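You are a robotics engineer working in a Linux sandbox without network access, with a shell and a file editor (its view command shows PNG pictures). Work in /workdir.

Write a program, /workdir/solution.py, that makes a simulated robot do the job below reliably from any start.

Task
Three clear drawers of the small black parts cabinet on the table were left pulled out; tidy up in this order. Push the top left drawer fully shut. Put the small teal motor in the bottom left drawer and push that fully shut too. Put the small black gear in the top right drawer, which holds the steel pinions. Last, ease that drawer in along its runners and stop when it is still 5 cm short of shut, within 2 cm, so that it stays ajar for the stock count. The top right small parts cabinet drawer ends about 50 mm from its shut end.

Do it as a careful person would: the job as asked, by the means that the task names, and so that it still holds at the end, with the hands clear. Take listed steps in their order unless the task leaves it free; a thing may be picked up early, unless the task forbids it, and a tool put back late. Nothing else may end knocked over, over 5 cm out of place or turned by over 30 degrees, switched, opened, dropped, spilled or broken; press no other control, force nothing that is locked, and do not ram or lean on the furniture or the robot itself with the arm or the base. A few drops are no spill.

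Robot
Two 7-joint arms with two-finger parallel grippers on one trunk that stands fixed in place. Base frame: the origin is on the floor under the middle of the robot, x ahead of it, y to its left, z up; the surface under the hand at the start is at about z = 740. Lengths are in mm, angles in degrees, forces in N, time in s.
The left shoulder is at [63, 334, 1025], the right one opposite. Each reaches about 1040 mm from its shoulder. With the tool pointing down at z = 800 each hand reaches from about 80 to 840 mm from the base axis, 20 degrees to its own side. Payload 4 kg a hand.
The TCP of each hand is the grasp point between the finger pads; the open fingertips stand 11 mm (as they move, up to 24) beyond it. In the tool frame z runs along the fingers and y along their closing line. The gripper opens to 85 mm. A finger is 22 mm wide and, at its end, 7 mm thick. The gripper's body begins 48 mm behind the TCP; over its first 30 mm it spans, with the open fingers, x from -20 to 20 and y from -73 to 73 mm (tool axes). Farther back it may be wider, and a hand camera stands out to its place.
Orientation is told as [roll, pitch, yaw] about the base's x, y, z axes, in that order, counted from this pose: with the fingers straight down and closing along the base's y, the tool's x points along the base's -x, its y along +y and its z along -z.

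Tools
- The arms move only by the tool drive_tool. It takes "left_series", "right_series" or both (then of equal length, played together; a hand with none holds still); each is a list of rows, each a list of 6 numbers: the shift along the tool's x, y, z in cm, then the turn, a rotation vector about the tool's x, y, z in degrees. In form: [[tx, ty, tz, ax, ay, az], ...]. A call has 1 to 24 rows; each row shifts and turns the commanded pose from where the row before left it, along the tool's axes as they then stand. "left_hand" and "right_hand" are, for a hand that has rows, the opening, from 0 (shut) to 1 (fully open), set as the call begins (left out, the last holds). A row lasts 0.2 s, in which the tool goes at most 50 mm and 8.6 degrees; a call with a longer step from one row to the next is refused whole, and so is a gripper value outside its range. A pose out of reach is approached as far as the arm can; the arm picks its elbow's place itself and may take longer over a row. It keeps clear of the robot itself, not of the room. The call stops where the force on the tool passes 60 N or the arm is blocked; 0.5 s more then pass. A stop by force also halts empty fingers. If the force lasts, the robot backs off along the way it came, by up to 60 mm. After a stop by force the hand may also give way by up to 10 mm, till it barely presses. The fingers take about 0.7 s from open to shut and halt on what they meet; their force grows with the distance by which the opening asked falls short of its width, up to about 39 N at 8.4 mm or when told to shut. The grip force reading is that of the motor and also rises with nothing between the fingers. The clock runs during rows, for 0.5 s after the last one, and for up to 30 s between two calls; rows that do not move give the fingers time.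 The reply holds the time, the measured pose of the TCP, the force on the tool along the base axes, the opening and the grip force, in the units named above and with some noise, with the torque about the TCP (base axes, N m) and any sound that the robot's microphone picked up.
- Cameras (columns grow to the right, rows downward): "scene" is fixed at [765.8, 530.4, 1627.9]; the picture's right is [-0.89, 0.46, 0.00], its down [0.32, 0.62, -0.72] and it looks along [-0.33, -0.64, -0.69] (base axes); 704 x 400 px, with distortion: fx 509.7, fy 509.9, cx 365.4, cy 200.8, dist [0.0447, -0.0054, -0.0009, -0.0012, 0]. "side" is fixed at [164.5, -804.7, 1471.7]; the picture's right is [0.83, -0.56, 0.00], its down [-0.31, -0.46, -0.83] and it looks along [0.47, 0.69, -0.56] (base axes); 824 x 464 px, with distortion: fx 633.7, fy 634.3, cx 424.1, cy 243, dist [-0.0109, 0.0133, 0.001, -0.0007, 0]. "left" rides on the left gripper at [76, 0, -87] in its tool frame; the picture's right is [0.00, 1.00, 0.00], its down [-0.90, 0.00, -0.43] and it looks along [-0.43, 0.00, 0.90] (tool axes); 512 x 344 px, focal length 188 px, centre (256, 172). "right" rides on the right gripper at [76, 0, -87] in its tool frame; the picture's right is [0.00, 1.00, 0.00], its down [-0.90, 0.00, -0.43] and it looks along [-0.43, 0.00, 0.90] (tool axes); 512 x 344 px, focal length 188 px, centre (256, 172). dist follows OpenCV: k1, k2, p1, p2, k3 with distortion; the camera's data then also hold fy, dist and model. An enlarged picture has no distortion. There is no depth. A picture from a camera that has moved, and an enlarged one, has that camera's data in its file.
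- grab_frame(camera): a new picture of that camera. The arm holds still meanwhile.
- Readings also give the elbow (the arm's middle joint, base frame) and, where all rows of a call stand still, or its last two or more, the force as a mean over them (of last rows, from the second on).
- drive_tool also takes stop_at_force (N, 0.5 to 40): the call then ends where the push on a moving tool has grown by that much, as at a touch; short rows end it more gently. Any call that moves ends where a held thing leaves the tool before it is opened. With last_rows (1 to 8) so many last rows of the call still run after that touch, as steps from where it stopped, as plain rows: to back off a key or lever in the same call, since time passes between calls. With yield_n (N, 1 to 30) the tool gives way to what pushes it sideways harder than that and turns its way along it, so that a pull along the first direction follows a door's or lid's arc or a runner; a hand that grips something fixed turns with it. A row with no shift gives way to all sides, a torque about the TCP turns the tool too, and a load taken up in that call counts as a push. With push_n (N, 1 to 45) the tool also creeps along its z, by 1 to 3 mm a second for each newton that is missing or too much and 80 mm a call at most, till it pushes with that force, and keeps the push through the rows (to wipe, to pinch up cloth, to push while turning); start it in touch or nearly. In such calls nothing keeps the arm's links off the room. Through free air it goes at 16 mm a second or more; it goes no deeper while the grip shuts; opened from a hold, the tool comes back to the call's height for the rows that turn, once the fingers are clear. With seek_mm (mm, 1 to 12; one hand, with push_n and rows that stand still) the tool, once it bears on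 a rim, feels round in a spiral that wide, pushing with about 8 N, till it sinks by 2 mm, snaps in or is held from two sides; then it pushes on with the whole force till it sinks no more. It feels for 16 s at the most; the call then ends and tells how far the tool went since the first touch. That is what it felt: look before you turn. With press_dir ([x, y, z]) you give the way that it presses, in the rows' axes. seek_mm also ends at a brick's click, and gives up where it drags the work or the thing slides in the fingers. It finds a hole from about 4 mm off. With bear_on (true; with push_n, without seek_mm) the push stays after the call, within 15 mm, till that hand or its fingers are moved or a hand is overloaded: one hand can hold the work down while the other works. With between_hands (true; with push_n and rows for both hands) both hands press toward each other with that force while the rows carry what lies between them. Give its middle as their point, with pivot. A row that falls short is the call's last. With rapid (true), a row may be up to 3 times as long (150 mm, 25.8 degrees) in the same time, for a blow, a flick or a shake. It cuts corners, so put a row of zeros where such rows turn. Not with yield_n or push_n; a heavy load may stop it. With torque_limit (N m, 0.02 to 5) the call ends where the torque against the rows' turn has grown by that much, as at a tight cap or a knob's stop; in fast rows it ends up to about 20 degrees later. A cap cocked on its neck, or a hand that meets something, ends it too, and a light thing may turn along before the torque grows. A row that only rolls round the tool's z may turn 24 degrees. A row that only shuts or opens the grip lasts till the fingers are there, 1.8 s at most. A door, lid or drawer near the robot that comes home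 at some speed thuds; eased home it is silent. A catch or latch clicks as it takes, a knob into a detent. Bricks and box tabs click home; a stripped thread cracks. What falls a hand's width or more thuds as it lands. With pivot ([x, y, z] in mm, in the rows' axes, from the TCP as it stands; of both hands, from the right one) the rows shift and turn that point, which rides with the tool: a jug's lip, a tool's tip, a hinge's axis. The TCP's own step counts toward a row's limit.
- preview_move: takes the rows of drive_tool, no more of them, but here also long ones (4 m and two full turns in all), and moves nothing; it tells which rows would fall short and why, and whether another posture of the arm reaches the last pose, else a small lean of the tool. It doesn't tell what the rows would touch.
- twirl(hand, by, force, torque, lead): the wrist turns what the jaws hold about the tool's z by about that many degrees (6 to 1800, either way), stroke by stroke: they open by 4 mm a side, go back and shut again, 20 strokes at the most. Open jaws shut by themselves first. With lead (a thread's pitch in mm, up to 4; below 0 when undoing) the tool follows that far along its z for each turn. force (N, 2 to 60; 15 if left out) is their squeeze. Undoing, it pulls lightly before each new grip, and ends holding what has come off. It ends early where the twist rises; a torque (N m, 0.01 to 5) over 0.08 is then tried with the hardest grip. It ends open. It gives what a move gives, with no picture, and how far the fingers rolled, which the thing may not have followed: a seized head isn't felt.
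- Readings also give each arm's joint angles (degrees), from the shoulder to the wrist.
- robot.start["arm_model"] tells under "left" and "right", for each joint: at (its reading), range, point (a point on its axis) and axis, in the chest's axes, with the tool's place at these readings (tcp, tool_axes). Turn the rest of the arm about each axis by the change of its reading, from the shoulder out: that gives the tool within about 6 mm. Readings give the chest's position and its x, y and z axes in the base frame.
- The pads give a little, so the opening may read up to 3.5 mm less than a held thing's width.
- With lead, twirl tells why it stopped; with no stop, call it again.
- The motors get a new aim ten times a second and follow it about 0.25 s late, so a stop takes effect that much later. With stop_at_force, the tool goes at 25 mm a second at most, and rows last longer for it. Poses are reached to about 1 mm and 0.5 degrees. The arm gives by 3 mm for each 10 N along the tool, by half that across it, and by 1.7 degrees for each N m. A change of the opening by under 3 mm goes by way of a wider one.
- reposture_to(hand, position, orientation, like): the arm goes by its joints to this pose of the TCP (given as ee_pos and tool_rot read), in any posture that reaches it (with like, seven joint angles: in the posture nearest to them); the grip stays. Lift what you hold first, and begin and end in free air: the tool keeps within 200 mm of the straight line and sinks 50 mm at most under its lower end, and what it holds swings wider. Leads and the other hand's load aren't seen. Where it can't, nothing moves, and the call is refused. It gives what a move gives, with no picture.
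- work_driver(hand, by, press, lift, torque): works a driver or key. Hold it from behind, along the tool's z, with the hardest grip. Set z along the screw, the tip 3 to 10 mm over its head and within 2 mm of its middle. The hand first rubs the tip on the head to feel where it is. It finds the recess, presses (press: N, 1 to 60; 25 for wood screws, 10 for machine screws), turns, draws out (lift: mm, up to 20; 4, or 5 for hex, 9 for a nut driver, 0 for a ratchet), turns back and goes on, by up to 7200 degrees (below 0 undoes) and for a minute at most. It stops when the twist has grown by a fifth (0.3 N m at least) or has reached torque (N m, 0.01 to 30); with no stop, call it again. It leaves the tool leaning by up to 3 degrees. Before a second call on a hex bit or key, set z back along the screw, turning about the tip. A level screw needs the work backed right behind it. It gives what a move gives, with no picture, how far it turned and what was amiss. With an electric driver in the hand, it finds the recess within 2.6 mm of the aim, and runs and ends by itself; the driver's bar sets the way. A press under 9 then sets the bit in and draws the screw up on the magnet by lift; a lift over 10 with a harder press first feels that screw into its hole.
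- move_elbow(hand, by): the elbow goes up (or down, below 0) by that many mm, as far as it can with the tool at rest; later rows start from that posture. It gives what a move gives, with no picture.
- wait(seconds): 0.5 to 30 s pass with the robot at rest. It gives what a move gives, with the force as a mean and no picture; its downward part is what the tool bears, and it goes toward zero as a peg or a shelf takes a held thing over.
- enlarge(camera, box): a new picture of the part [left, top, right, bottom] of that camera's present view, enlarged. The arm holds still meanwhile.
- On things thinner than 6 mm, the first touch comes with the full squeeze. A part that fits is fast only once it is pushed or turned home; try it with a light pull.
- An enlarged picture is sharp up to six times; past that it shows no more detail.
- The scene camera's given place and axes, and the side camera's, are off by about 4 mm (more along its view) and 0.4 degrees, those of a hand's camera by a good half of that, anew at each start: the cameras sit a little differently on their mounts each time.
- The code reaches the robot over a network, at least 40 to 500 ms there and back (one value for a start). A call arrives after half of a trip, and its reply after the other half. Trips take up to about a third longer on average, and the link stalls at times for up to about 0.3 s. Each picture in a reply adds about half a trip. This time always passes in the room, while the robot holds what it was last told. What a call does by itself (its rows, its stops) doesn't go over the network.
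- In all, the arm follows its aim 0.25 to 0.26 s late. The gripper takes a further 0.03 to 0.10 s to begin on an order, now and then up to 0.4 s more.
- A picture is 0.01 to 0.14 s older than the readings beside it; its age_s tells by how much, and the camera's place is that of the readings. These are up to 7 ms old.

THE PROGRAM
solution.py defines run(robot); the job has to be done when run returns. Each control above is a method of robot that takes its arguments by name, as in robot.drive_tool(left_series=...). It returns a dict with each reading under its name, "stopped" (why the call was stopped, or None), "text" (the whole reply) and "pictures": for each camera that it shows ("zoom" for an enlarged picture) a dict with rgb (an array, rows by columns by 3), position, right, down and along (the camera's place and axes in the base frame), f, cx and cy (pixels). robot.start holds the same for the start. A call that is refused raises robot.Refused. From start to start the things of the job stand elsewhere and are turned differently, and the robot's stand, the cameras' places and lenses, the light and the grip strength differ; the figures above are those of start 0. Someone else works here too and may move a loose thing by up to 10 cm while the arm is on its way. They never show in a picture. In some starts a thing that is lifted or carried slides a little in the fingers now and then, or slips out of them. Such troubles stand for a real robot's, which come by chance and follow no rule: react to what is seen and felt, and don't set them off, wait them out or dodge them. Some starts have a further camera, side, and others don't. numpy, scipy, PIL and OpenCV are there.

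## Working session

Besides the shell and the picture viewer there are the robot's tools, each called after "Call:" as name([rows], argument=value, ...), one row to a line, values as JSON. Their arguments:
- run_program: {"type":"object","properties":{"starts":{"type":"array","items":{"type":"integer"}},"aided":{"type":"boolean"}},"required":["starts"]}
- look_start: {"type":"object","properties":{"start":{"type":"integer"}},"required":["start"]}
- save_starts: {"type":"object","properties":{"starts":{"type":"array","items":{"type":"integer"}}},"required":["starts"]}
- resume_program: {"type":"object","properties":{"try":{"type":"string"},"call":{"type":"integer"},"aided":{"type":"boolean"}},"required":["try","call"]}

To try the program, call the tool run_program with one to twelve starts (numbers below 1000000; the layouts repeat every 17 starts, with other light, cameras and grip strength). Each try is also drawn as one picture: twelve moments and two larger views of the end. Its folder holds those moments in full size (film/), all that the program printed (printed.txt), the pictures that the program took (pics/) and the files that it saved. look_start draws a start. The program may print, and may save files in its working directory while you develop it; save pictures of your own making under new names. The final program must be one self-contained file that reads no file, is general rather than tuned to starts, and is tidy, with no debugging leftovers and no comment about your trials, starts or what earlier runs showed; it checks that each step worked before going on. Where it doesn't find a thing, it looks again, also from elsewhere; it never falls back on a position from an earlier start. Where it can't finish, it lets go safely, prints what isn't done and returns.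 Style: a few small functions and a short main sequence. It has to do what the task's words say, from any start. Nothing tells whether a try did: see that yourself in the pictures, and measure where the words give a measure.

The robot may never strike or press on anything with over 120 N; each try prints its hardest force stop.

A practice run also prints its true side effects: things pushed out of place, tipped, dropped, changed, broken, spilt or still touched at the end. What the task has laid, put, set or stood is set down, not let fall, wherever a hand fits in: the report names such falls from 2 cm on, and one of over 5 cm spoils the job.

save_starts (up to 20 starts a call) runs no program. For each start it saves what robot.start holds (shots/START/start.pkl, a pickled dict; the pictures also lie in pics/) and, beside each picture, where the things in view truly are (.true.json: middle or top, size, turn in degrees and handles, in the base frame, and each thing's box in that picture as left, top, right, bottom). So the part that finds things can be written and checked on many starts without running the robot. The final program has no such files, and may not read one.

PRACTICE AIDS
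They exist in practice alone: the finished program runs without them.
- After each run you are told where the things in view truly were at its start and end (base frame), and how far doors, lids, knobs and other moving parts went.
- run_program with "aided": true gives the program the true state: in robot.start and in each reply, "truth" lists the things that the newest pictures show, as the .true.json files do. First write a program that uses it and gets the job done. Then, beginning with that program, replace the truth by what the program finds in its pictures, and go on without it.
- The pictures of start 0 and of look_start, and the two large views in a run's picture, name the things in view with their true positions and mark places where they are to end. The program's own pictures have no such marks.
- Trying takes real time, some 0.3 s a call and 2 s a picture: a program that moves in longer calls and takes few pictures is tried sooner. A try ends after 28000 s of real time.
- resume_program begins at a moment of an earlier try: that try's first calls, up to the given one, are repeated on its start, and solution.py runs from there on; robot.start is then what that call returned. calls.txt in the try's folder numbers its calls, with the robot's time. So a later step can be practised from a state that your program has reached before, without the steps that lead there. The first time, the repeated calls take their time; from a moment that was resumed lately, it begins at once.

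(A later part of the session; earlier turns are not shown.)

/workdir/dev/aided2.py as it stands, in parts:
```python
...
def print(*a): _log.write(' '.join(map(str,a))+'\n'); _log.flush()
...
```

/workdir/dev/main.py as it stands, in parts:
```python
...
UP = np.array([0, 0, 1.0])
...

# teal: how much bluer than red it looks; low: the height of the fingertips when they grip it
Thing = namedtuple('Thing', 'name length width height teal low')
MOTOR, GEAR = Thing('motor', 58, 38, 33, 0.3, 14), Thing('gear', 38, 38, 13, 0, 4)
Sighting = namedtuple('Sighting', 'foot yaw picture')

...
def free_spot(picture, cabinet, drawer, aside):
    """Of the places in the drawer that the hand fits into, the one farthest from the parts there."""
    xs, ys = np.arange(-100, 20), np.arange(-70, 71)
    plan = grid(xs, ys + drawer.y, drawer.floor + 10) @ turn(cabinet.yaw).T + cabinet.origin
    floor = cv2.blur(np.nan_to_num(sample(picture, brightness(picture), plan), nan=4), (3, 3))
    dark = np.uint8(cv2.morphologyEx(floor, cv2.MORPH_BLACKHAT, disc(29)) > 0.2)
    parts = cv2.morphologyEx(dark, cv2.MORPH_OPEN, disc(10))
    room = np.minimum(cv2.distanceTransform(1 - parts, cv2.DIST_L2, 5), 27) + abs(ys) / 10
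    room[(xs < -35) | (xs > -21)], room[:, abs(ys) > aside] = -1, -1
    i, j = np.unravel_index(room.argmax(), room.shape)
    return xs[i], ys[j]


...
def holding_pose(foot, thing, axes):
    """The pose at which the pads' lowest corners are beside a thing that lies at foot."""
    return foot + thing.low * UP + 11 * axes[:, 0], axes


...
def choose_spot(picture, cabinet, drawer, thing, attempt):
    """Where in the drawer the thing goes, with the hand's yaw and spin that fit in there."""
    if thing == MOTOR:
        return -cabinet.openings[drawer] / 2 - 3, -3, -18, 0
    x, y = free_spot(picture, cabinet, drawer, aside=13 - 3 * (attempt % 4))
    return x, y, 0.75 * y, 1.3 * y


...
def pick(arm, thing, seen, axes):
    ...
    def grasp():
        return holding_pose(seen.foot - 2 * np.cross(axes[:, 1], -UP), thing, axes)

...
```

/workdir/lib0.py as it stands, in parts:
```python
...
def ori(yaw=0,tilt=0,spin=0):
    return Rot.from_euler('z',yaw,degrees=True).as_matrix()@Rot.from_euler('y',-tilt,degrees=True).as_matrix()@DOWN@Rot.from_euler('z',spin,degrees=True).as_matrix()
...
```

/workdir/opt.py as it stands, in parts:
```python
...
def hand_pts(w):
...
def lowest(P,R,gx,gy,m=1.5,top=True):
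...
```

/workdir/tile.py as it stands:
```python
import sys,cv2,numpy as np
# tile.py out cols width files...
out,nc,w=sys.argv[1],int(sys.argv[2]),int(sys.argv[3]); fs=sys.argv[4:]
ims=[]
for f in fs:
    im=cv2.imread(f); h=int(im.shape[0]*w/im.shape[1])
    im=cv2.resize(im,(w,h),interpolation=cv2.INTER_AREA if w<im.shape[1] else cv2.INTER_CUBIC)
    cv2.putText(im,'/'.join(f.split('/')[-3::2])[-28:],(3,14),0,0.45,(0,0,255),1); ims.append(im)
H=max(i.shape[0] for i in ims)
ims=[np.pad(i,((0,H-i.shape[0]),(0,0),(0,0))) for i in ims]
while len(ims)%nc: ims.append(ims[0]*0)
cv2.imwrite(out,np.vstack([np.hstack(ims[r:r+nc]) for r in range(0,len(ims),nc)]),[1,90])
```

```bash
cd /workdir && cat runs/008_start34/calls.txt | sed -n 140,160p | cut -c1-300; python tile.py g1 2 640 runs/008_start34/pics/147_right.png runs/008_start34/pics/148_zoom.png runs/008_start34/pics/151_right.png runs/008_start34/pics/152_zoom.png; ls v | tail -3; grep -n "grip" runs/008_start42/log.txt | cut -c1-150
```

```text
140 231.9 s enlarge
141 232.1 s grab_frame
142 232.2 s enlarge
143 232.4 s enlarge
144 232.5 s enlarge
145 232.7 s enlarge
146 232.8 s grab_frame
147 233.0 s enlarge
148 233.2 s enlarge
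149 233.3 s enlarge
150 233.6 s enlarge
151 233.7 s grab_frame
152 233.9 s enlarge
153 234.1 s enlarge
154 234.2 s enlarge
155 234.4 s enlarge
156 236.1 s drive_tool
157 238.4 s drive_tool
158 238.5 s grab_frame
159 238.7 s enlarge
160 238.9 s enlarge
m_scene1.jpg
m_side0.jpg
m_side1.jpg
1:  #1 t=0.9 l grip [371.5, -59.2, 1135.7] gap 85.1 j [48, 27, -6, 50, 3, 103, 127] elb 1399  
3:  #3 t=8.7 r grip [293.5, -354.2, 1205.6] gap 85.2 j [-93, -20, -50, 80, -17, 113, -142] elb 1419  
11:  #14 t=27.2 l grip [500.1, 329.2, 1270.1] gap 85.1 j [0, -18, 13, 101, -26, 49, 37] elb 1426  
13:  #16 t=32.1 r grip [500.7, -330.2, 1270.8] gap 85.2 j [-11, -17, 7, 101, -32, 52, 43] elb 1427  
17:  #23 t=42.1 r grip [508.4, -357.0, 1128.6] gap 85.2 j [2, -2, -12, 100, 27, 59, 36] elb 1445  
20:  #26 t=48.9 r grip [379.8, -370.0, 1226.9] gap 0.0 j [-8, 4, -1, 64, 0, 112, 7] elb 1446  
28:  #34 t=67.1 r grip [647.1, -306.8, 1131.7] gap 84.9 j [45, 22, 24, 87, 50, 60, -91] elb 1414  
32:  #41 t=80.6 r grip [508.5, -349.8, 1130.9] gap 84.9 j [10, -2, -5, 100, 28, 60, 35] elb 1444  
37:  #48 t=90.9 r grip [679.7, -352.6, 1129.3] gap 84.9 j [14, 28, 6, 59, 22, 76, -56] elb 1396  
47:  #58 t=101.7 r grip [475.1, 4.6, 976.0] gap 64.4 j [12, 29, -25, 84, -7, 60, 66] elb 1394  
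53:  #66 t=111.0 r grip [474.4, 8.5, 758.9] gap 38.6 j [12, 48, -25, 97, -2, 31, 75] elb 1304  
59:  #72 t=125.5 r grip [746.5, -430.4, 785.0] gap 44.4 j [27, 66, 55, 67, -31, 49, -48] elb 1187  
63:  #76 t=132.6 r grip [670.7, -278.0, 1129.9] gap 84.8 j [39, 46, 66, 39, -19, 97, -58] elb 1314  
67:  #83 t=142.1 r grip [676.3, -358.8, 1129.8] gap 84.8 j [14, 27, 7, 59, 21, 76, -55] elb 1399  
70:  #86 t=148.2 r grip [380.6, -369.4, 1226.8] gap 0.1 j [-6, 4, 1, 64, 0, 112, 7] elb 1444  
78:  #94 t=169.4 r grip [634.9, -313.9, 1127.6] gap 85.3 j [44, 20, 21, 90, 53, 61, -93] elb 1419  
82:  #101 t=181.6 r grip [507.7, -348.5, 1128.1] gap 85.3 j [9, -2, -6, 100, 28, 60, 35] elb 1449  
87:  #108 t=191.9 r grip [594.8, -432.7, 1130.4] gap 85.3 j [4, 14, 3, 78, 22, 68, -51] elb 1432  
101:  #124 t=205.0 r grip [592.2, -106.0, 965.3] gap 64.3 j [15, 28, -12, 84, 8, 53, -5] elb 1397  
107:  #132 t=214.0 r grip [587.2, -104.3, 747.9] gap 39.2 j [18, 45, -7, 99, 12, 20, -10] elb 1321  
113:  #138 t=227.1 r grip [681.1, -537.8, 928.7] gap 46.0 j [0, 39, 19, 74, 6, 50, -28] elb 1350  
117:  #142 t=233.9 r grip [563.8, -378.6, 1129.4] gap 85.2 j [23, 16, 21, 74, 15, 78, -43] elb 1426  
121:  #149 t=242.6 r grip [596.4, -433.8, 1129.1] gap 85.0 j [5, 14, 4, 78, 22, 67, -50] elb 1432  
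124:  #152 t=248.4 r grip [380.1, -370.3, 1226.8] gap 0.0 j [-6, 4, 1, 64, 0, 112, 7] elb 1447  
132:  #160 t=266.0 r grip [555.3, -391.8, 1127.6] gap 85.3 j [9, 7, -16, 107, 64, 62, -100] elb 1441  
136:  #167 t=278.4 r grip [510.5, -351.6, 1131.6] gap 85.3 j [-3, -2, -17, 99, 27, 59, 36] elb 1442  Traceback (most recent call last):
  File "/workdir/tile.py", line 12, in <module>
    cv2.imwrite(out,np.vstack([np.hstack(ims[r:r+nc]) for r in range(0,len(ims),nc)]),[1,90])
    ~~~~~~~~~~~^^^^^^^^^^^^^^^^^^^^^^^^^^^^^^^^^^^^^^^^^^^^^^^^^^^^^^^^^^^^^^^^^^^^^^^^^^^^^^
cv2.error: OpenCV(4.12.0) /io/opencv/modules/imgcodecs/src/loadsave.cpp:1051: error: (-2:Unspecified error) could not find a writer for the specified extension in function 'imwrite_'
```

```bash
cd /workdir && grep -n "def pick" -A45 dev/aided2.py | head -120; cat tile.py
```

```text
import sys,cv2,numpy as np
# tile.py out cols width files...
out,nc,w=sys.argv[1],int(sys.argv[2]),int(sys.argv[3]); fs=sys.argv[4:]
ims=[]
for f in fs:
    im=cv2.imread(f); h=int(im.shape[0]*w/im.shape[1])
    im=cv2.resize(im,(w,h),interpolation=cv2.INTER_AREA if w<im.shape[1] else cv2.INTER_CUBIC)
    cv2.putText(im,'/'.join(f.split('/')[-3::2])[-28:],(3,14),0,0.45,(0,0,255),1); ims.append(im)
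H=max(i.shape[0] for i in ims)
ims=[np.pad(i,((0,H-i.shape[0]),(0,0),(0,0))) for i in ims]
while len(ims)%nc: ims.append(ims[0]*0)
cv2.imwrite(out,np.vstack([np.hstack(ims[r:r+nc]) for r in range(0,len(ims),nc)]),[1,90])
```

```bash
cd /workdir && python tile.py v/g1.jpg 2 640 runs/008_start34/pics/147_right.png runs/008_start34/pics/148_zoom.png runs/008_start34/pics/151_right.png runs/008_start34/pics/152_zoom.png; grep -n "^def \|^class " dev/aided2.py dev/aided1.py | head -80
```

```text
dev/aided2.py:5:def print(*a): _log.write(' '.join(map(str,a))+'\n'); _log.flush()
dev/aided2.py:10:def turn(yaw): return Rot.from_euler('z',yaw,degrees=True).as_matrix()
dev/aided2.py:11:def aim(yaw,tilt,spin=0):
dev/aided2.py:13:def bearing(hand,p):
dev/aided2.py:15:def wrap(a): return (a+180)%360-180
dev/aided2.py:16:class Rig:
dev/aided2.py:68:class Cab:
dev/aided2.py:72:def by_nearness(p): return sorted(HANDS,key=lambda h:np.linalg.norm(p-SHOULDER[h]))
dev/aided2.py:73:def opening(rig,d): return rig.truth[d+' small parts cabinet drawer']['now']
dev/aided2.py:74:def view_cabinet(rig,cab):
dev/aided2.py:84:def push(rig,cab,d,goal):
dev/aided2.py:100:def put(rig,cab,name):
dev/aided2.py:149:def run(robot):
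dev/aided1.py:4:def print(*a): _log.write(' '.join(map(str,a))+'\n'); _log.flush()
dev/aided1.py:9:def turn(yaw): return Rot.from_euler('z',yaw,degrees=True).as_matrix()
dev/aided1.py:10:def aim(yaw,tilt,spin=0):
dev/aided1.py:12:def bearing(hand,p):
dev/aided1.py:14:def wrap(a): return (a+180)%360-180
dev/aided1.py:15:class Rig:
dev/aided1.py:64:class Cab:
dev/aided1.py:68:def by_nearness(p): return sorted(HANDS,key=lambda h:np.linalg.norm(p-SHOULDER[h]))
dev/aided1.py:69:def opening(rig,d): return rig.truth[d+' small parts cabinet drawer']['now']
dev/aided1.py:70:def view_cabinet(rig,cab):
dev/aided1.py:80:def push(rig,cab,d,goal):
dev/aided1.py:96:def put(rig,cab,name):
dev/aided1.py:144:def run(robot):
```

View /workdir/v/g1.jpg

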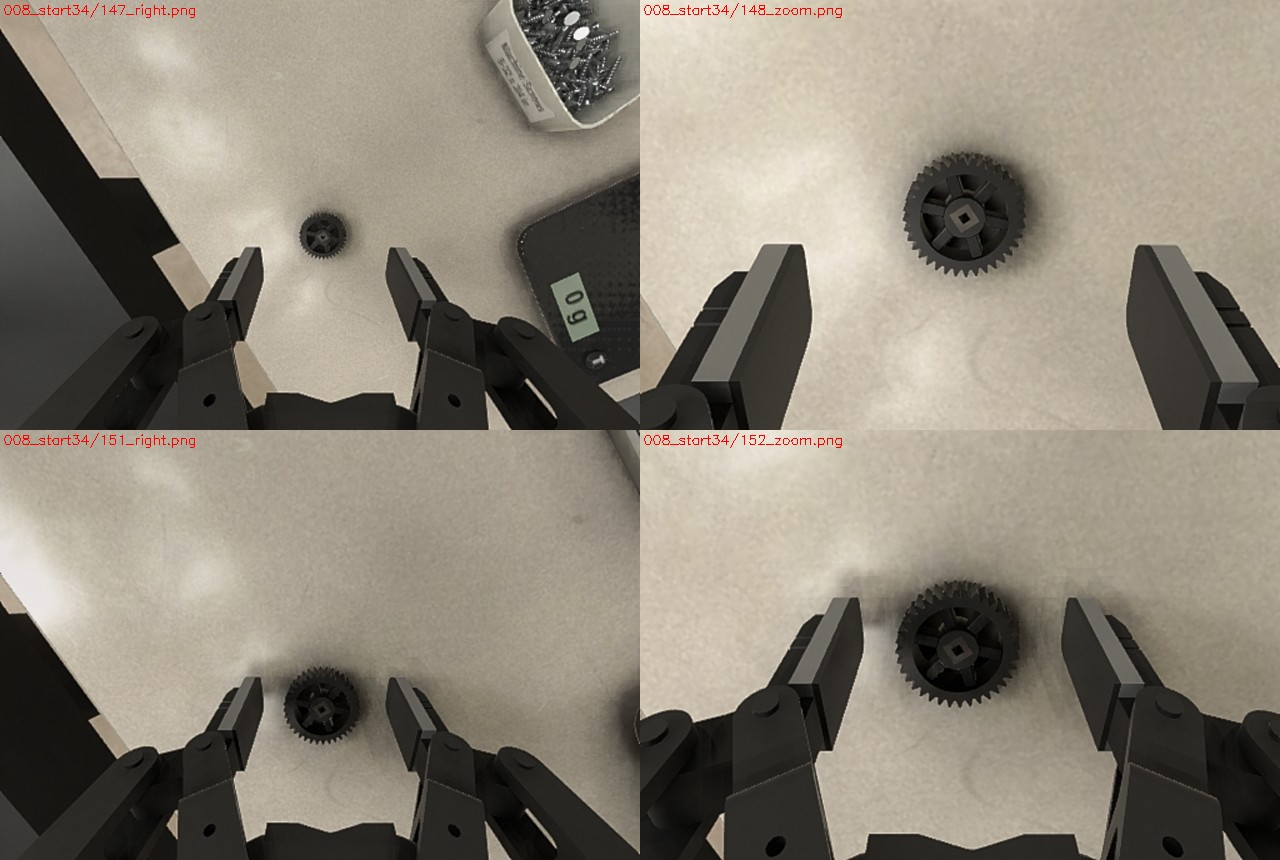

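```bash
cd /workdir && sed -n 100,149p dev/aided2.py; cat opt4.py | head -90
```

```text
def put(rig,cab,name):
    gear=name=='small spur gear'
    for attempt in range(6):
      T=rig.truth[name]; P=np.array([*T['centre'][:2],740.])
      if gear: spot,yaw,spin,tilts,low=(-21,-57-13,166),-10,-17,(24,28,31,34,37,41,45),4
      else: spot,yaw,spin,tilts,low=(-58,57-3,12),-18,0,(28,31,34,38,42),14
      def placing(tilt):
        R=aim(cab.yaw+yaw,tilt,spin); tip=cab.at(*spot)+low*UP+R@[11,0,0]
        slant=turn(cab.yaw)@[-.36 if gear else 0,0,1]
        over=tip+slant*(90 if gear else 80)
        return [(over+turn(cab.yaw+yaw)@[-170,0,0],R),(over,R),(tip+slant*35,R),(tip,R)]
      opts=[(t,h) for t in tilts for h in by_nearness(P)]
      found=next(((t,h) for t,h in opts if rig.reaches(h,placing(t))),None)
      if not found: print('NO PLACE'); return
      tilt,h=found; print('put',name,h,tilt)
      for lt in (0,25,40):
        R=aim(bearing(h,P),lt); path=[(P+130*UP,R)]
        if rig.reaches(h,path): break
      rig.move(h,path); pic=rig.picture(h,'look '+name); T=rig.truth[name]; P=np.array([*T['centre'][:2],740.]); rig.zoom(h,pic,P+15*UP,70,'look '+name)
      b=bearing(h,P)
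      yaws=[b+a for a in (0,30,-30,60,-60,90,-90)] if gear else sorted((T['yaw']+90,T['yaw']-90),key=lambda a:abs(wrap(a-b)))
      for lean,az in ((l,a) for l in (tilt-8,tilt-16,5) for a in yaws):
        R=aim(az,lean); tip=P+low*UP+R@[11,0,0]-turn(az)@[2,0,0]
        pick=[(tip+70*UP,R),(tip,R),(tip+80*UP,R)]
        if rig.reaches(h,pick+placing(tilt)): break
      else: print('NO GRASP'); return
      print(' grasp',round(wrap(az-b)),lean,T['centre'],T['yaw'])
      rig.move(h,pick[:1],**{h+'_hand':64/85}); pic=rig.picture(h,'hover '+name); rig.zoom(h,pic,P+15*UP,60,'hover '+name)
      if np.linalg.norm(np.array(rig.truth[name]['centre'][:2])-P[:2])>3: print('MOVED'); rig.move(h,[(tip+150*UP,R)]); rig.grip(h,85); rig.park(h); continue
      rig.move(h,[(tip+35*UP,R)],step=20)
      rig.move(h,pick[1:2],step=4,stop_at_force=5)
      pic=rig.picture(h,'down '+name); rig.zoom(h,pic,P+15*UP,60,'down '+name)
      gap=rig.grip(h,0)
      rig.move(h,pick[2:],step=20)
      pic=rig.picture(h,'held '+name); rig.zoom(h,pic,rig.pose(h)[0],50,'held '+name)
      path=placing(tilt)
      if rig.state[h+'_finger_gap']>30 and not rig.state['stopped']:
        if gear and not rig.move(h,[path[0],(path[1][0]+turn(cab.yaw)@[-70,0,0],path[1][1])],step=30):
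            pic=rig.picture(h,'pinions'); rig.zoom(h,pic,cab.at(-50,-57,170),70,'pinions'); rig.move(h,path[1:2],step=30)
        elif not gear: rig.move(h,path[:2],step=30)
      pic=rig.picture(h,'over '+name); print(rig.truth[name])
      if rig.state[h+'_finger_gap']<30 or rig.state['stopped']: print('LOST'); rig.move(h,[(rig.pose(h)[0]+100*UP,rig.pose(h)[1])]); rig.grip(h,85); rig.park(h); rig.picture('scene'); rig.picture(h); continue
      rig.move(h,path[2:3],step=12)
      rig.move(h,path[3:],step=2,stop_at_force=2.5)
      rig.picture(h,'low '+name); print(' before release',rig.truth[name])
      rig.grip(h,gap+7)
      rig.move(h,path[2:0:-1],step=15)
      pic=rig.picture(h,'after '+name); rig.zoom(h,pic,cab.at(*spot),70,'after '+name); print(' after',rig.truth[name])
      rig.move(h,[path[0],(path[0][0]+(1130-path[0][0][2])*UP,path[0][1])]); rig.grip(h,85); rig.park(h); return
def run(robot):
from opt import *
def oriB(az,t,sp): return ori(az,t,sp+180)
P=hand_pts(39)
def fall(az,t,sp,gx,gy,m=0.5):
    R=oriB(az,t,sp); G=oriB(0,t-8,0); c=np.array([-11,0,0])+G.T@[2,0,2.5]
    cw=R@c; z=lowest(P,R,gx-cw[0],gy-cw[1],m)
    return z+cw[2]-6.5
for t in (24,34,45):
  for name,f in (('fixed',lambda y:(-10,-17)),('scaled',lambda y:(.75*y,1.3*y)),('zero',lambda y:(0,0)),('-14,-24',lambda y:(-14,-24)),('0,-17',lambda y:(0,-17))):
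    print(t,name,[round(fall(f(y)[0],t,f(y)[1],-20,y)) for y in range(-20,4,2)])
print()
for t in (24,27,30,33,36,39,42,45):
    print(t,'x -28..-14',[round(fall(-10,t,-17,x,-14)) for x in range(-28,-13,2)],'y -20..-8',[round(fall(-10,t,-17,-22,y)) for y in range(-20,-7,2)],'yaw-6',[round(fall(-6,t,-17,-22,y)) for y in range(-20,-7,2)])
```

```bash
cd /workdir && cat opt.py | head -70; cat > opt5.py <<'E'
from opt import *
def oriB(az,t,sp): return ori(az,t,sp+180)
P=hand_pts(39)
def fall(az,t,sp,gx,gy,off,low=4,m=0.5):
    R=oriB(az,t,sp); G=oriB(0,t-8,0); c=np.array([-11,0,0])+G.T@[off,0,6.5-low]
    cw=R@c; z=lowest(P,R,gx-cw[0],gy-cw[1],m)
    return z+cw[2]-6.5
for off in (2,6,9,12):
  print('off',off)
  for t in (24,30,36,42):
    print(t,'x -36..-14',[round(fall(-10,t,-17,x,-13,off)) for x in range(-36,-13,2)],'y -20..-2',[round(fall(-10,t,-17,-21,y,off)) for y in range(-20,-1,2)])
E
python opt5.py
```

```text
import numpy as np
from lib0 import *
from scipy.optimize import differential_evolution
def hand_pts(w):
    # relative to tip centre, tool axes
    P=[];h=w/2
    def seg(a,b,xs,n=12):
        for t in np.linspace(0,1,n):
            y,z=np.array(a)*(1-t)+np.array(b)*t
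            for x in xs:
                for s in (1,-1): P.append((x,s*y,z))
    seg((h,0),(h+7,0),(-11,0,11),2); seg((h+7,0),(h+7,-37),(-11,11)); seg((h+13,-6),(h+13,-37),(-7.5,7.5))
    seg((h+13,-38),(h+22,-43),(-7.5,0,7.5),6)
    for a in np.radians(np.arange(-30,75,15)): seg((h+25.5+6*np.sin(a),-50.5+6*np.cos(a)),(h+25.5+6*np.sin(a),-50.5+6*np.cos(a)),(-12.5,0,12.5),1)
    seg((h+31.3,-49),(66,-93),(-13.5,0,13.5),24); seg((66,-95),(62,-102),(-13.5,13.5),3)
    seg((h+8,-38),(15,-100),(-19,19),12)
    for a in np.radians(np.arange(0,360,30)):
        for z in (-120,-150,-180): P.append((40*np.cos(a),40*np.sin(a),z))
    for x in (-54,): seg((18,-105),(18,-141),(x,),4)
    for x,z in ((66,-113),(88,-101),(100,-125),(76,-136),(55,-135)): seg((14,z),(14,z),(x,),1)
    return np.array(P)
def lowest(P,R,gx,gy,m=1.5,top=True):
    # drawer frame: x=0 cabinet front, y=0 drawer middle, z=0 floor; tip at (gx,gy,?)
    Q=P@R.T+[gx,gy,0]
    x,y,z=Q.T
    H=np.zeros(len(Q))
    inside=(x>-107.5+m)&(abs(y)<50-m)
    H[~inside]=62
    H[(x<-126)]=-200
    H[(x>-m)]=72
    H[inside&(x<-42)]=13
    return (H-z).max()
if __name__=='__main__':
  P=hand_pts(39.5)
  for t,dy in ((15,0),(15,12),(30,0),(30,12)): print(t,dy,752+lowest(P,ori(0,t),-50,dy,0))
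  pin=np.array([(-25,27),(-52,32),(-53,0),(-57,-29)])
  for name,S in (('far182',(63-930,-197,119)),('far297',(63-930,-297,119)),('far+200',(63-930,203,119)),('880',(63-880,-147,119)),('830',(63-830,3,119)),('780',(63-780,-147,119))):
    for free in (0,1,2):
      def f(v,show=False):
        az,t,sp,gx,gy=v
        if free==0: az=sp=0
        if free==1: sp=0
        R=ori(az,t,sp)
        # gear centre just above the pad's lowest corner
        dn=np.array([0,0,-1.]); c=R@[10*np.sign(R[2,0]*-1),0,0]
        tx,ty=gx-c[0],gy-c[1]
        z=lowest(P,R,tx,ty)
        fall=z+c[2]-4
        W=np.array([tx,ty,z])-332.5*R[:,2]
        pen=max(0,np.linalg.norm(W-S)-725)+max(0,33-np.linalg.norm(pin-[gx,gy],axis=1).min())*3+max(0,abs(gy)-26)*3
        if show: print(name,free,np.round([az,t,sp,gx,gy]),'fall %.1f pen %.1f incl %.0f'%(fall,pen,np.degrees(np.arcsin(R[2,1]))))
        return fall+pen
      r=differential_evolution(f,[(-70,70),(0,60),(-90,90),(-25,15),(-28,10)],seed=1,maxiter=120,popsize=25,polish=False,tol=1e-4); f(r.x,True)
off 2
24 x -36..-14 [13, 13, 13, 13, 13, 13, 13, 13, 57, 57, 63, 63] y -20..-2 [56, 56, 56, 56, 56, 56, 56, 56, 56, 56]
30 x -36..-14 [14, 14, 14, 14, 14, 14, 14, 14, 54, 55, 61, 62] y -20..-2 [47, 47, 15, 14, 14, 14, 17, 20, 23, 26]
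36 x -36..-14 [15, 15, 15, 15, 15, 15, 15, 15, 15, 52, 52, 60] y -20..-2 [46, 17, 15, 15, 16, 19, 22, 26, 29, 30]
42 x -36..-14 [20, 20, 20, 20, 20, 20, 20, 20, 20, 20, 50, 59] y -20..-2 [45, 18, 17, 19, 22, 26, 28, 31, 34, 34]
off 6
24 x -36..-14 [14, 14, 14, 14, 14, 14, 14, 14, 14, 14, 58, 58] y -20..-2 [48, 48, 15, 14, 13, 13, 13, 14, 18, 22]
30 x -36..-14 [14, 14, 14, 14, 14, 14, 14, 14, 14, 14, 54, 55] y -20..-2 [47, 47, 16, 15, 14, 14, 15, 19, 23, 26]
36 x -36..-14 [16, 16, 16, 16, 16, 16, 16, 16, 16, 16, 16, 53] y -20..-2 [46, 46, 16, 16, 16, 19, 22, 25, 29, 31]
42 x -36..-14 [21, 21, 21, 21, 21, 21, 21, 21, 21, 21, 21, 21] y -20..-2 [46, 19, 18, 20, 22, 25, 29, 31, 34, 35]
off 9
24 x -36..-14 [15, 15, 15, 15, 15, 15, 15, 15, 15, 15, 15, 57] y -20..-2 [48, 48, 17, 15, 14, 14, 14, 13, 18, 21]
30 x -36..-14 [15, 15, 15, 15, 15, 15, 15, 15, 15, 15, 15, 15] y -20..-2 [47, 47, 16, 15, 15, 15, 16, 19, 24, 26]
36 x -36..-14 [16, 16, 16, 16, 16, 16, 16, 16, 16, 16, 16, 16] y -20..-2 [47, 47, 17, 16, 16, 18, 22, 25, 28, 31]
42 x -36..-14 [21, 21, 21, 21, 21, 21, 21, 21, 21, 21, 21, 21] y -20..-2 [46, 46, 18, 19, 22, 25, 28, 32, 34, 35]
off 12
24 x -36..-14 [15, 15, 15, 15, 15, 15, 15, 15, 15, 15, 15, 15] y -20..-2 [49, 49, 17, 16, 14, 14, 14, 14, 17, 22]
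30 x -36..-14 [16, 16, 16, 16, 16, 16, 16, 16, 16, 16, 16, 16] y -20..-2 [48, 48, 17, 16, 15, 15, 15, 19, 22, 26]
36 x -36..-14 [17, 17, 17, 17, 17, 17, 17, 17, 17, 17, 17, 17] y -20..-2 [47, 47, 18, 17, 17, 18, 21, 26, 28, 30]
42 x -36..-14 [20, 20, 20, 20, 20, 20, 20, 20, 20, 20, 20, 20] y -20..-2 [46, 46, 19, 19, 23, 25, 28, 31, 34, 36]
```

```bash
cd /workdir && grep -l "left the tool\|LOST" runs/*/log.txt runs/*/printed.txt; for f in runs/006_start5 runs/006_start8 runs/007_start27; do echo == $f; grep -h -B4 -A3 "left the tool" $f/log.txt $f/printed.txt | cut -c1-260; done
```

```text
runs/006_start5/log.txt
runs/006_start8/log.txt
runs/007_start19/log.txt
runs/007_start27/log.txt
runs/008_start34/log.txt
runs/005_start0/printed.txt
== runs/006_start5
  grip 0 38.3 28.5
  left t=71.8 tip [371.6 506.5 837.6] err 1.1 0.2  [-0.1, 0.1, -0.2] 0.0 [-70  25 -28 124 -16  31  95] elbow z 1405.8 
{'name': 'spare motor', 'centre': [360.0, 514.0, 756.0], 'size': [39.0, 62.0, 33.0], 'yaw': 55.0, 'tilt': 0, 'foot_top_z': [740.0, 773.0]}
LOST
  left t=73.5 tip [371.9 506.6 838.1] err 99.5 0.0 stopped in row 1 (left hand): the held thing left the tool; the commanded pose is now the measured one [-0.1, 0.4, 0.3] 0.0 [-70  25 -28 124 -16  31  95] elbow z 1405.8 
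  grip 85 85.0 0.0
  park left 80.8 None [-12.   4.  -4.  64.   0. 112.   7.]
put spare motor left 28
--
  left t=89.5 tip [368.9 508.4 828.5] err 2.3 0.3  [0.1, -0.3, -0.5] 64.5 [-71  26 -29 126 -16  28  94] elbow z 1402.4 
  left t=92.0 tip [366.3 507.9 792.2] err 1.5 0.3  [-0.4, 0.0, 0.3] 64.5 [-70  32 -28 128 -15  21  95] elbow z 1382.5 
  left t=94.6 tip [367.2 510.7 758.4] err 1.6 0.4  [0.6, 0.8, 0.1] 64.5 [-69  38 -27 129 -14  14  96] elbow z 1360.7 
  grip 0 38.2 28.7
  left t=99.0 tip [366.5 508.6 837. ] err 1.0 0.1 stopped in row 4 (left hand): the held thing left the tool; the commanded pose is now the measured one [0.6, 0.2, 0.6] 0.0 [-72  25 -29 125 -15  30  93] elbow z 1410.2 
{'name': 'spare motor', 'centre': [356.0, 518.0, 756.0], 'size': [39.0, 62.0, 33.0], 'yaw': 60.0, 'tilt': 0, 'foot_top_z': [740.0, 773.0]}
LOST
  left t=101.0 tip [366.2 509.8 937.4] err 1.3 0.2  [0.0, -0.2, 0.1] 0.0 [-75  12 -30 116 -17  51  91] elbow z 1437.9 
== runs/006_start8
  right t=55.5 tip [473.9   6.9 792.8] err 1.4 0.2  [-0.5, -0.2, -0.6] 64.5 [  3  48 -40  97  19  34  51] elbow z 1305.6 
  right t=57.9 tip [476.2   6.5 757.7] err 1.0 0.2  [0.6, 0.0, 1.0] 64.5 [  4  52 -38  98  21  30  51] elbow z 1286.6 
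  grip 0 37.9 38.7
  right t=61.2 tip [475.    5.8 837.5] err 0.6 0.4  [0.5, 1.0, -1.8] 37.9 [  2  45 -43  95  17  41  51] elbow z 1330.8 
  right t=63.7 tip [ 558.4 -104.9  843.3] err 375.1 95.1 stopped in row 10 (right hand): the held thing left the tool; the commanded pose is now the measured one [0.0, 0.8, 1.3] 0.0 [ 19  31  -7 109   9  18   0] elbow z 1387.2 ['heard:thud']
{'name': 'spare motor', 'centre': [514.0, -54.0, 756.0], 'size': [39.0, 62.0, 33.0], 'yaw': 156.0, 'tilt': 0, 'foot_top_z': [740.0, 773.0]}
LOST
  right t=65.1 tip [ 559.  -105.   942.1] err 1.3 0.1  [-0.8, 0.1, -0.6] 0.0 [ 16  22 -10 101   6  35   3] elbow z 1414.0 
--
  right t=78.8 tip [516.9 -45.7 793.1] err 0.9 0.1  [0.6, -0.8, -0.1] 64.3 [  5  42 -29 104  14  23  29] elbow z 1339.2 
  right t=81.2 tip [517.6 -46.9 758.4] err 0.8 0.1  [0.0, 0.2, -0.5] 64.3 [  6  46 -26 105  16  18  29] elbow z 1321.5 
  grip 0 37.9 39.0
  right t=83.9 tip [516.9 -46.2 836.8] err 1.1 0.0  [-0.5, -0.3, -2.5] 37.9 [  3  38 -32 102  12  29  30] elbow z 1358.9 
  right t=85.8 tip [ 565.1 -113.5  841.9] err 364.4 90.9 stopped in row 7 (right hand): the held thing left the tool; the commanded pose is now the measured one [-0.4, 0.2, -0.1] 0.2 [ 19  31  -6 108   9  19  -3] elbow z 1382.5 
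{'name': 'spare motor', 'centre': [523.0, -62.0, 756.0], 'size': [39.0, 62.0, 33.0], 'yaw': 150.0, 'tilt': 0, 'foot_top_z': [740.0, 773.0]}
LOST
  right t=87.2 tip [ 563.2 -115.1  941.9] err 2.5 0.1  [0.0, -0.6, -0.3] 0.2 [ 16  22 -10 100   6  36   0] elbow z 1416.0 
== runs/007_start27
  left t=102.2 tip [478.4 202.  828.9] err 0.5 0.2  [0.6, -1.4, -0.2] 64.3 [-32  37 -42 117  -1  24  70] elbow z 1364.1 
  left t=104.8 tip [479.  202.9 793.2] err 0.9 0.2  [0.3, 0.6, 0.0] 64.3 [-30  42 -40 119   1  18  71] elbow z 1343.2 
  left t=107.6 tip [478.2 202.2 759.4] err 0.7 0.1  [0.1, -0.6, 0.0] 64.3 [-28  46 -37 120   3  13  71] elbow z 1319.8 
  grip 0 37.8 41.5
  left t=113.4 tip [478.3 203.2 837.7] err 1.3 0.2 stopped in row 4 (left hand): the held thing left the tool; the commanded pose is now the measured one [0.2, -0.7, -0.1] 0.0 [-32  36 -44 117   0  26  69] elbow z 1367.4 
{'name': 'spare motor', 'centre': [473.0, 218.0, 756.0], 'size': [39.0, 62.0, 33.0], 'yaw': -152.0, 'tilt': 0, 'foot_top_z': [740.0, 773.0]}
LOST
  left t=116.8 tip [476.6 202.6 939.1] err 2.2 0.2  [-0.6, 0.0, -0.8] 0.0 [-39  25 -51 109  -6  43  69] elbow z 1409.5 
```

```bash
cd /workdir && cp dev/main.py dev/main_v1.py && python - <<'E'
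s=open('dev/main.py').read()
s=s.replace("""# teal: how much bluer than red it looks; low: the height of the fingertips when they grip it
Thing = namedtuple('Thing', 'name length width height teal low')
MOTOR, GEAR = Thing('motor', 58, 38, 33, 0.3, 14), Thing('gear', 38, 38, 13, 0, 4)
""","""# teal: how much bluer than red it looks; low, short: how far over its foot and short of its
# middle the pads' lowest corners grip it
Thing = namedtuple('Thing', 'name length width height teal low short')
MOTOR, GEAR = Thing('motor', 58, 38, 33, 0.3, 14, 2), Thing('gear', 38, 38, 13, 0, 3, 10)
""")
s=s.replace('''    """The pose at which the pads' lowest corners are beside a thing that lies at foot."""
    return foot + thing.low * UP + 11 * axes[:, 0], axes
''','''    """The pose at which the hand holds a thing that lies at foot."""
    corners = foot + thing.low * UP - thing.short * np.cross(UP, axes[:, 1])
    return corners + 11 * axes[:, 0], axes
''')
s=s.replace("return holding_pose(seen.foot - 2 * np.cross(axes[:, 1], -UP), thing, axes)","return holding_pose(seen.foot, thing, axes)")
s=s.replace("return -cabinet.openings[drawer] / 2 - 3, -3, -18, 0","return -cabinet.openings[drawer] / 2 - 1, -3, -18, 0")
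s=s.replace("room[(xs < -35) | (xs > -21)]","room[(xs < -35) | (xs > -20)]")
open('dev/main.py','w').write(s)
E
python -c "
import numpy as np
print(np.cross([0,0,1],[0,-1,0]))"; cat dev/main.py dev/harness.py > solution.py; python -c "import solution" ; rm -f log.txt
```

```text
[1 0 0]
```

Call:
run_program(starts=[34,35,36,37,38,39], aided=true)

```text
start 34: the program ran to its end; ended at 311 s after 189 calls; force stops 0; side effects: none; picture: runs/009_start34/film.png
truly, at the start (base frame, mm): top left small parts cabinet drawer middle [820.0, -223.0, 925.0], slid to 80.0 (shut 0.0, open 117.0); spare motor middle [415.0, 153.0, 756.0], turned -9.0 degrees; bottom left small parts cabinet drawer inside top [791.0, -223.0, 752.0], turned -90.0 degrees; bottom left small parts cabinet drawer middle [790.0, -223.0, 770.0], slid to 110.0 (shut 0.0, open 117.0); small spur gear middle [361.0, -146.0, 746.0], turned -40.0 degrees; top right small parts cabinet drawer inside top [791.0, -337.0, 906.0], turned -90.0 degrees; top right small parts cabinet drawer middle [790.0, -337.0, 925.0], slid to 110.0 (shut 0.0, open 117.0); parts scale tare button middle [524.0, -355.0, 759.0], slid to -0.0 (shut 0.0, open 2.0); pinion gear middle [748.0, -307.0, 912.0], turned 115.0 degrees; pinion gear middle [743.0, -338.0, 912.0], turned -9.0 degrees
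truly, at the end (base frame, mm): top left small parts cabinet drawer middle [900.0, -223.0, 925.0], slid to -0.0 (shut 0.0, open 117.0); spare motor middle [886.0, -228.0, 768.0], turned -109.0 degrees; bottom left small parts cabinet drawer middle [900.0, -223.0, 770.0], slid to -0.0 (shut 0.0, open 117.0); small spur gear middle [865.0, -350.0, 913.0], turned -97.0 degrees; top right small parts cabinet drawer inside top [853.0, -337.0, 906.0], turned -90.0 degrees; top right small parts cabinet drawer middle [851.0, -337.0, 925.0], slid to 48.8 (shut 0.0, open 117.0)
truly, parts that move: top left small parts cabinet drawer slides from 0 (shut) to 117 (open) mm: 80 at the start, -0 to 80 on the way, -0 at the end; bottom left small parts cabinet drawer slides from 0 (shut) to 117 (open) mm: 110 at the start, -0 to 110 on the way, -0 at the end; top right small parts cabinet drawer slides from 0 (shut) to 117 (open) mm: 110 at the start, 48.8 to 110.6 on the way, 48.8 at the end; parts scale tare button slides from 0 (shut) to 2 (open) mm: -0 at the start, -0 to -0 on the way, -0 at the end; middle left small parts cabinet drawer slides from 0 (shut) to 117 (open) mm: 0 at the start, 0 to 0 on the way, 0 at the end; middle right small parts cabinet drawer slides from 0 (shut) to 117 (open) mm: 0 at the start, 0 to 0 on the way, 0 at the end
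Done; the top right drawer is open by 48 mm.

start 35: the program ran to its end; ended at 329 s after 199 calls; force stops 0; side effects: none; picture: runs/009_start35/film.png
truly, at the start (base frame, mm): top left small parts cabinet drawer middle [920.0, -23.0, 925.0], slid to 80.0 (shut 0.0, open 117.0); spare motor middle [460.0, 239.0, 756.0], turned 89.0 degrees; bottom left small parts cabinet drawer inside top [891.0, -23.0, 752.0], turned -90.0 degrees; bottom left small parts cabinet drawer middle [890.0, -23.0, 770.0], slid to 110.0 (shut 0.0, open 117.0); small spur gear middle [578.0, 51.0, 746.0], turned -109.0 degrees; top right small parts cabinet drawer inside top [891.0, -137.0, 906.0], turned -90.0 degrees; top right small parts cabinet drawer middle [890.0, -137.0, 925.0], slid to 110.0 (shut 0.0, open 117.0)
truly, at the end (base frame, mm): top left small parts cabinet drawer middle [1000.0, -23.0, 925.0], slid to -0.0 (shut 0.0, open 117.0); spare motor middle [987.0, -26.0, 768.0], turned 80.0 degrees; bottom left small parts cabinet drawer inside top [1002.0, -23.0, 752.0], turned -90.0 degrees; bottom left small parts cabinet drawer middle [1000.0, -23.0, 770.0], slid to -0.0 (shut 0.0, open 117.0); small spur gear middle [961.0, -151.0, 913.0], turned -143.0 degrees; top right small parts cabinet drawer inside top [950.0, -137.0, 906.0], turned -90.0 degrees; top right small parts cabinet drawer middle [948.0, -137.0, 925.0], slid to 51.9 (shut 0.0, open 117.0)
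truly, parts that move: top left small parts cabinet drawer slides from 0 (shut) to 117 (open) mm: 80 at the start, -0 to 80 on the way, -0 at the end; bottom left small parts cabinet drawer slides from 0 (shut) to 117 (open) mm: 110 at the start, -0 to 110.3 on the way, -0 at the end; top right small parts cabinet drawer slides from 0 (shut) to 117 (open) mm: 110 at the start, 51.9 to 110.6 on the way, 51.9 at the end; parts scale tare button slides from 0 (shut) to 2 (open) mm: -0 at the start, -0 to -0 on the way, -0 at the end; middle left small parts cabinet drawer slides from 0 (shut) to 117 (open) mm: 0 at the start, 0 to 0 on the way, 0 at the end; middle right small parts cabinet drawer slides from 0 (shut) to 117 (open) mm: 0 at the start, 0 to 0 on the way, 0 at the end; bottom right small parts cabinet drawer slides from 0 (shut) to 117 (open) mm: 0 at the start, 0 to 0 on the way, 0 at the end; light switch rocker turns from -7 (shut) to 7 (open) degrees: 7 at the start, 7 to 7 on the way, 7 at the end
Done; the top right drawer is open by 52 mm.

start 36: the program ran to its end; ended at 260 s after 161 calls; force stops 0; side effects: none; picture: runs/009_start36/film.png
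truly, at the start (base frame, mm): top left small parts cabinet drawer middle [870.0, -73.0, 925.0], slid to 80.0 (shut 0.0, open 117.0); spare motor middle [326.0, 60.0, 756.0], turned 83.0 degrees; bottom left small parts cabinet drawer inside top [841.0, -73.0, 752.0], turned -90.0 degrees; bottom left small parts cabinet drawer middle [840.0, -73.0, 770.0], slid to 110.0 (shut 0.0, open 117.0); small spur gear middle [541.0, 120.0, 746.0], turned 85.0 degrees; top right small parts cabinet drawer inside top [841.0, -187.0, 906.0], turned -90.0 degrees; top right small parts cabinet drawer middle [840.0, -187.0, 925.0], slid to 110.0 (shut 0.0, open 117.0)
truly, at the end (base frame, mm): top left small parts cabinet drawer middle [950.0, -73.0, 925.0], slid to -0.0 (shut 0.0, open 117.0); spare motor middle [932.0, -75.0, 768.0], turned 74.0 degrees; bottom left small parts cabinet drawer inside top [951.0, -73.0, 752.0], turned -90.0 degrees; bottom left small parts cabinet drawer middle [950.0, -73.0, 770.0], slid to -0.0 (shut 0.0, open 117.0); small spur gear middle [915.0, -199.0, 913.0], turned 82.0 degrees; top right small parts cabinet drawer middle [900.0, -187.0, 925.0], slid to 49.7 (shut 0.0, open 117.0)
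truly, parts that move: top left small parts cabinet drawer slides from 0 (shut) to 117 (open) mm: 80 at the start, -0 to 80 on the way, -0 at the end; bottom left small parts cabinet drawer slides from 0 (shut) to 117 (open) mm: 110 at the start, -0 to 110.7 on the way, -0 at the end; top right small parts cabinet drawer slides from 0 (shut) to 117 (open) mm: 110 at the start, 49.7 to 110.3 on the way, 49.7 at the end; parts scale tare button slides from 0 (shut) to 2 (open) mm: -0 at the start, -0 to -0 on the way, -0 at the end; middle left small parts cabinet drawer slides from 0 (shut) to 117 (open) mm: 0 at the start, 0 to 0 on the way, 0 at the end
Done; the top right drawer is open by 50 mm.

start 37: the program ran to its end; ended at 389 s after 236 calls; force stops 0; side effects: none; picture: runs/009_start37/film.png
truly, at the start (base frame, mm): top left small parts cabinet drawer middle [770.0, -73.0, 925.0], slid to 80.0 (shut 0.0, open 117.0); spare motor middle [382.0, 259.0, 756.0], turned -80.0 degrees; bottom left small parts cabinet drawer inside top [741.0, -73.0, 752.0], turned -90.0 degrees; bottom left small parts cabinet drawer middle [740.0, -73.0, 770.0], slid to 110.0 (shut 0.0, open 117.0); small spur gear middle [346.0, 26.0, 746.0], turned 30.0 degrees; top right small parts cabinet drawer inside top [741.0, -187.0, 906.0], turned -90.0 degrees; top right small parts cabinet drawer middle [740.0, -187.0, 925.0], slid to 110.0 (shut 0.0, open 117.0); pinion gear middle [693.0, -188.0, 912.0], turned -9.0 degrees; pinion gear middle [696.0, -213.0, 912.0], turned 83.0 degrees; pinion gear middle [698.0, -157.0, 912.0], turned 115.0 degrees; pinion gear middle [723.0, -217.0, 912.0], turned -37.0 degrees; pinion gear middle [727.0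, -187.0, 912.0], turned -113.0 degrees; pinion gear middle [728.0, -155.0, 912.0], turned 85.0 degrees; parts scale tare button middle [474.0, -205.0, 759.0], slid to -0.0 (shut 0.0, open 2.0); bearing bush middle [724.0, -105.0, 910.0], turned -62.0 degrees; bearing bush middle [726.0, -70.0, 910.0], turned -134.0 degrees
truly, at the end (base frame, mm): top left small parts cabinet drawer middle [850.0, -73.0, 925.0], slid to -0.0 (shut 0.0, open 117.0); spare motor middle [835.0, -79.0, 768.0], turned 71.0 degrees; bottom left small parts cabinet drawer middle [850.0, -73.0, 770.0], slid to -0.0 (shut 0.0, open 117.0); small spur gear middle [814.0, -202.0, 913.0], turned -21.0 degrees; top right small parts cabinet drawer inside top [803.0, -187.0, 906.0], turned -90.0 degrees; top right small parts cabinet drawer middle [801.0, -187.0, 925.0], slid to 48.5 (shut 0.0, open 117.0)
truly, parts that move: top left small parts cabinet drawer slides from 0 (shut) to 117 (open) mm: 80 at the start, -0 to 80 on the way, -0 at the end; bottom left small parts cabinet drawer slides from 0 (shut) to 117 (open) mm: 110 at the start, -0 to 110.4 on the way, -0 at the end; top right small parts cabinet drawer slides from 0 (shut) to 117 (open) mm: 110 at the start, 48.5 to 116.4 on the way, 48.5 at the end; parts scale tare button slides from 0 (shut) to 2 (open) mm: -0 at the start, -0 to -0 on the way, -0 at the end; light switch rocker turns from -7 (shut) to 7 (open) degrees: 7 at the start, 7 to 7 on the way, 7 at the end; middle left small parts cabinet drawer slides from 0 (shut) to 117 (open) mm: 0 at the start, 0 to 0 on the way, 0 at the end; bottom right small parts cabinet drawer slides from 0 (shut) to 117 (open) mm: 0 at the start, 0 to 0 on the way, 0 at the end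; middle right small parts cabinet drawer slides from 0 (shut) to 117 (open) mm: 0 at the start, 0 to 0 on the way, 0 at the end
Done; the top right drawer is open by 48 mm.

start 38: the program ran to its end; ended at 344 s after 164 calls; force stops 0; side effects: none; picture: runs/009_start38/film.png
truly, at the start (base frame, mm): top left small parts cabinet drawer middle [770.0, -73.0, 925.0], slid to 80.0 (shut 0.0, open 117.0); spare motor middle [327.0, 139.0, 756.0], turned -136.0 degrees; bottom left small parts cabinet drawer inside top [741.0, -73.0, 752.0], turned -90.0 degrees; bottom left small parts cabinet drawer middle [740.0, -73.0, 770.0], slid to 110.0 (shut 0.0, open 117.0); small spur gear middle [431.0, 23.0, 746.0], turned -73.0 degrees; top right small parts cabinet drawer inside top [741.0, -187.0, 906.0], turned -90.0 degrees; top right small parts cabinet drawer middle [740.0, -187.0, 925.0], slid to 110.0 (shut 0.0, open 117.0); pinion gear middle [693.0, -188.0, 912.0], turned -9.0 degrees; pinion gear middle [696.0, -213.0, 912.0], turned 83.0 degrees; pinion gear middle [698.0, -157.0, 912.0], turned 115.0 degrees; pinion gear middle [723.0, -217.0, 912.0], turned -37.0 degrees; pinion gear middle [727.0, -187.0, 912.0], turned -113.0 degrees; pinion gear middle [728.0, -155.0, 912.0], turned 85.0 degrees; parts scale tare button middle [474.0, -205.0, 759.0], slid to -0.0 (shut 0.0, open 2.0); bearing bush middle [724.0, -105.0, 910.0], turned -62.0 degrees; bearing bush middle [726.0, -70.0, 910.0], turned -134.0 degrees
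truly, at the end (base frame, mm): top left small parts cabinet drawer middle [850.0, -73.0, 925.0], slid to -0.0 (shut 0.0, open 117.0); spare motor middle [837.0, -79.0, 768.0], turned 72.0 degrees; bottom left small parts cabinet drawer inside top [851.0, -73.0, 752.0], turned -90.0 degrees; bottom left small parts cabinet drawer middle [850.0, -73.0, 770.0], slid to -0.0 (shut 0.0, open 117.0); small spur gear middle [813.0, -200.0, 918.0], turned -110.0 degrees; top right small parts cabinet drawer inside top [801.0, -187.0, 906.0], turned -90.0 degrees; top right small parts cabinet drawer middle [799.0, -187.0, 925.0], slid to 50.6 (shut 0.0, open 117.0)
truly, parts that move: top left small parts cabinet drawer slides from 0 (shut) to 117 (open) mm: 80 at the start, -0 to 80 on the way, -0 at the end; bottom left small parts cabinet drawer slides from 0 (shut) to 117 (open) mm: 110 at the start, -0 to 110 on the way, -0 at the end; top right small parts cabinet drawer slides from 0 (shut) to 117 (open) mm: 110 at the start, 50.6 to 113.7 on the way, 50.6 at the end; parts scale tare button slides from 0 (shut) to 2 (open) mm: -0 at the start, -0 to -0 on the way, -0 at the end; middle left small parts cabinet drawer slides from 0 (shut) to 117 (open) mm: 0 at the start, 0 to 0 on the way, 0 at the end
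Done; the top right drawer is open by 50 mm.

start 39: the program ran to its end; ended at 324 s after 226 calls; force stops 0; side effects: none; picture: runs/009_start39/film.png
truly, at the start (base frame, mm): top left small parts cabinet drawer middle [820.0, 177.0, 925.0], slid to 80.0 (shut 0.0, open 117.0); spare motor middle [364.0, 512.0, 756.0], turned 53.0 degrees; bottom left small parts cabinet drawer inside top [792.0, 177.0, 752.0], turned -90.0 degrees; bottom left small parts cabinet drawer middle [790.0, 177.0, 770.0], slid to 110.0 (shut 0.0, open 117.0); small spur gear middle [353.0, 213.0, 746.0], turned -42.0 degrees; top right small parts cabinet drawer inside top [792.0, 63.0, 906.0], turned -90.0 degrees; top right small parts cabinet drawer middle [790.0, 63.0, 925.0], slid to 110.0 (shut 0.0, open 117.0); parts scale tare button middle [524.0, 45.0, 759.0], slid to -0.0 (shut 0.0, open 2.0)
truly, at the end (base frame, mm): top left small parts cabinet drawer middle [900.0, 177.0, 925.0], slid to -0.0 (shut 0.0, open 117.0); spare motor middle [887.0, 170.0, 768.0], turned 71.0 degrees; bottom left small parts cabinet drawer middle [900.0, 177.0, 770.0], slid to -0.0 (shut 0.0, open 117.0); small spur gear middle [861.0, 50.0, 919.0], turned -75.0 degrees; top right small parts cabinet drawer inside top [852.0, 63.0, 906.0], turned -90.0 degrees; top right small parts cabinet drawer middle [851.0, 63.0, 925.0], slid to 49.1 (shut 0.0, open 117.0); hand brush middle [610.0, -450.0, 999.0], turned -90.0 degrees
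truly, parts that move: top left small parts cabinet drawer slides from 0 (shut) to 117 (open) mm: 80 at the start, -0 to 80 on the way, -0 at the end; bottom left small parts cabinet drawer slides from 0 (shut) to 117 (open) mm: 110 at the start, -0 to 110 on the way, -0 at the end; top right small parts cabinet drawer slides from 0 (shut) to 117 (open) mm: 110 at the start, 49.1 to 110 on the way, 49.1 at the end; parts scale tare button slides from 0 (shut) to 2 (open) mm: -0 at the start, -0 to -0 on the way, -0 at the end; middle left small parts cabinet drawer slides from 0 (shut) to 117 (open) mm: 0 at the start, 0 to 0 on the way, 0 at the end; bottom right small parts cabinet drawer slides from 0 (shut) to 117 (open) mm: 0 at the start, 0 to 0 on the way, 0 at the end; middle right small parts cabinet drawer slides from 0 (shut) to 117 (open) mm: 0 at the start, 0 to 0 on the way, 0 at the end
Done; the top right drawer is open by 50 mm.
```

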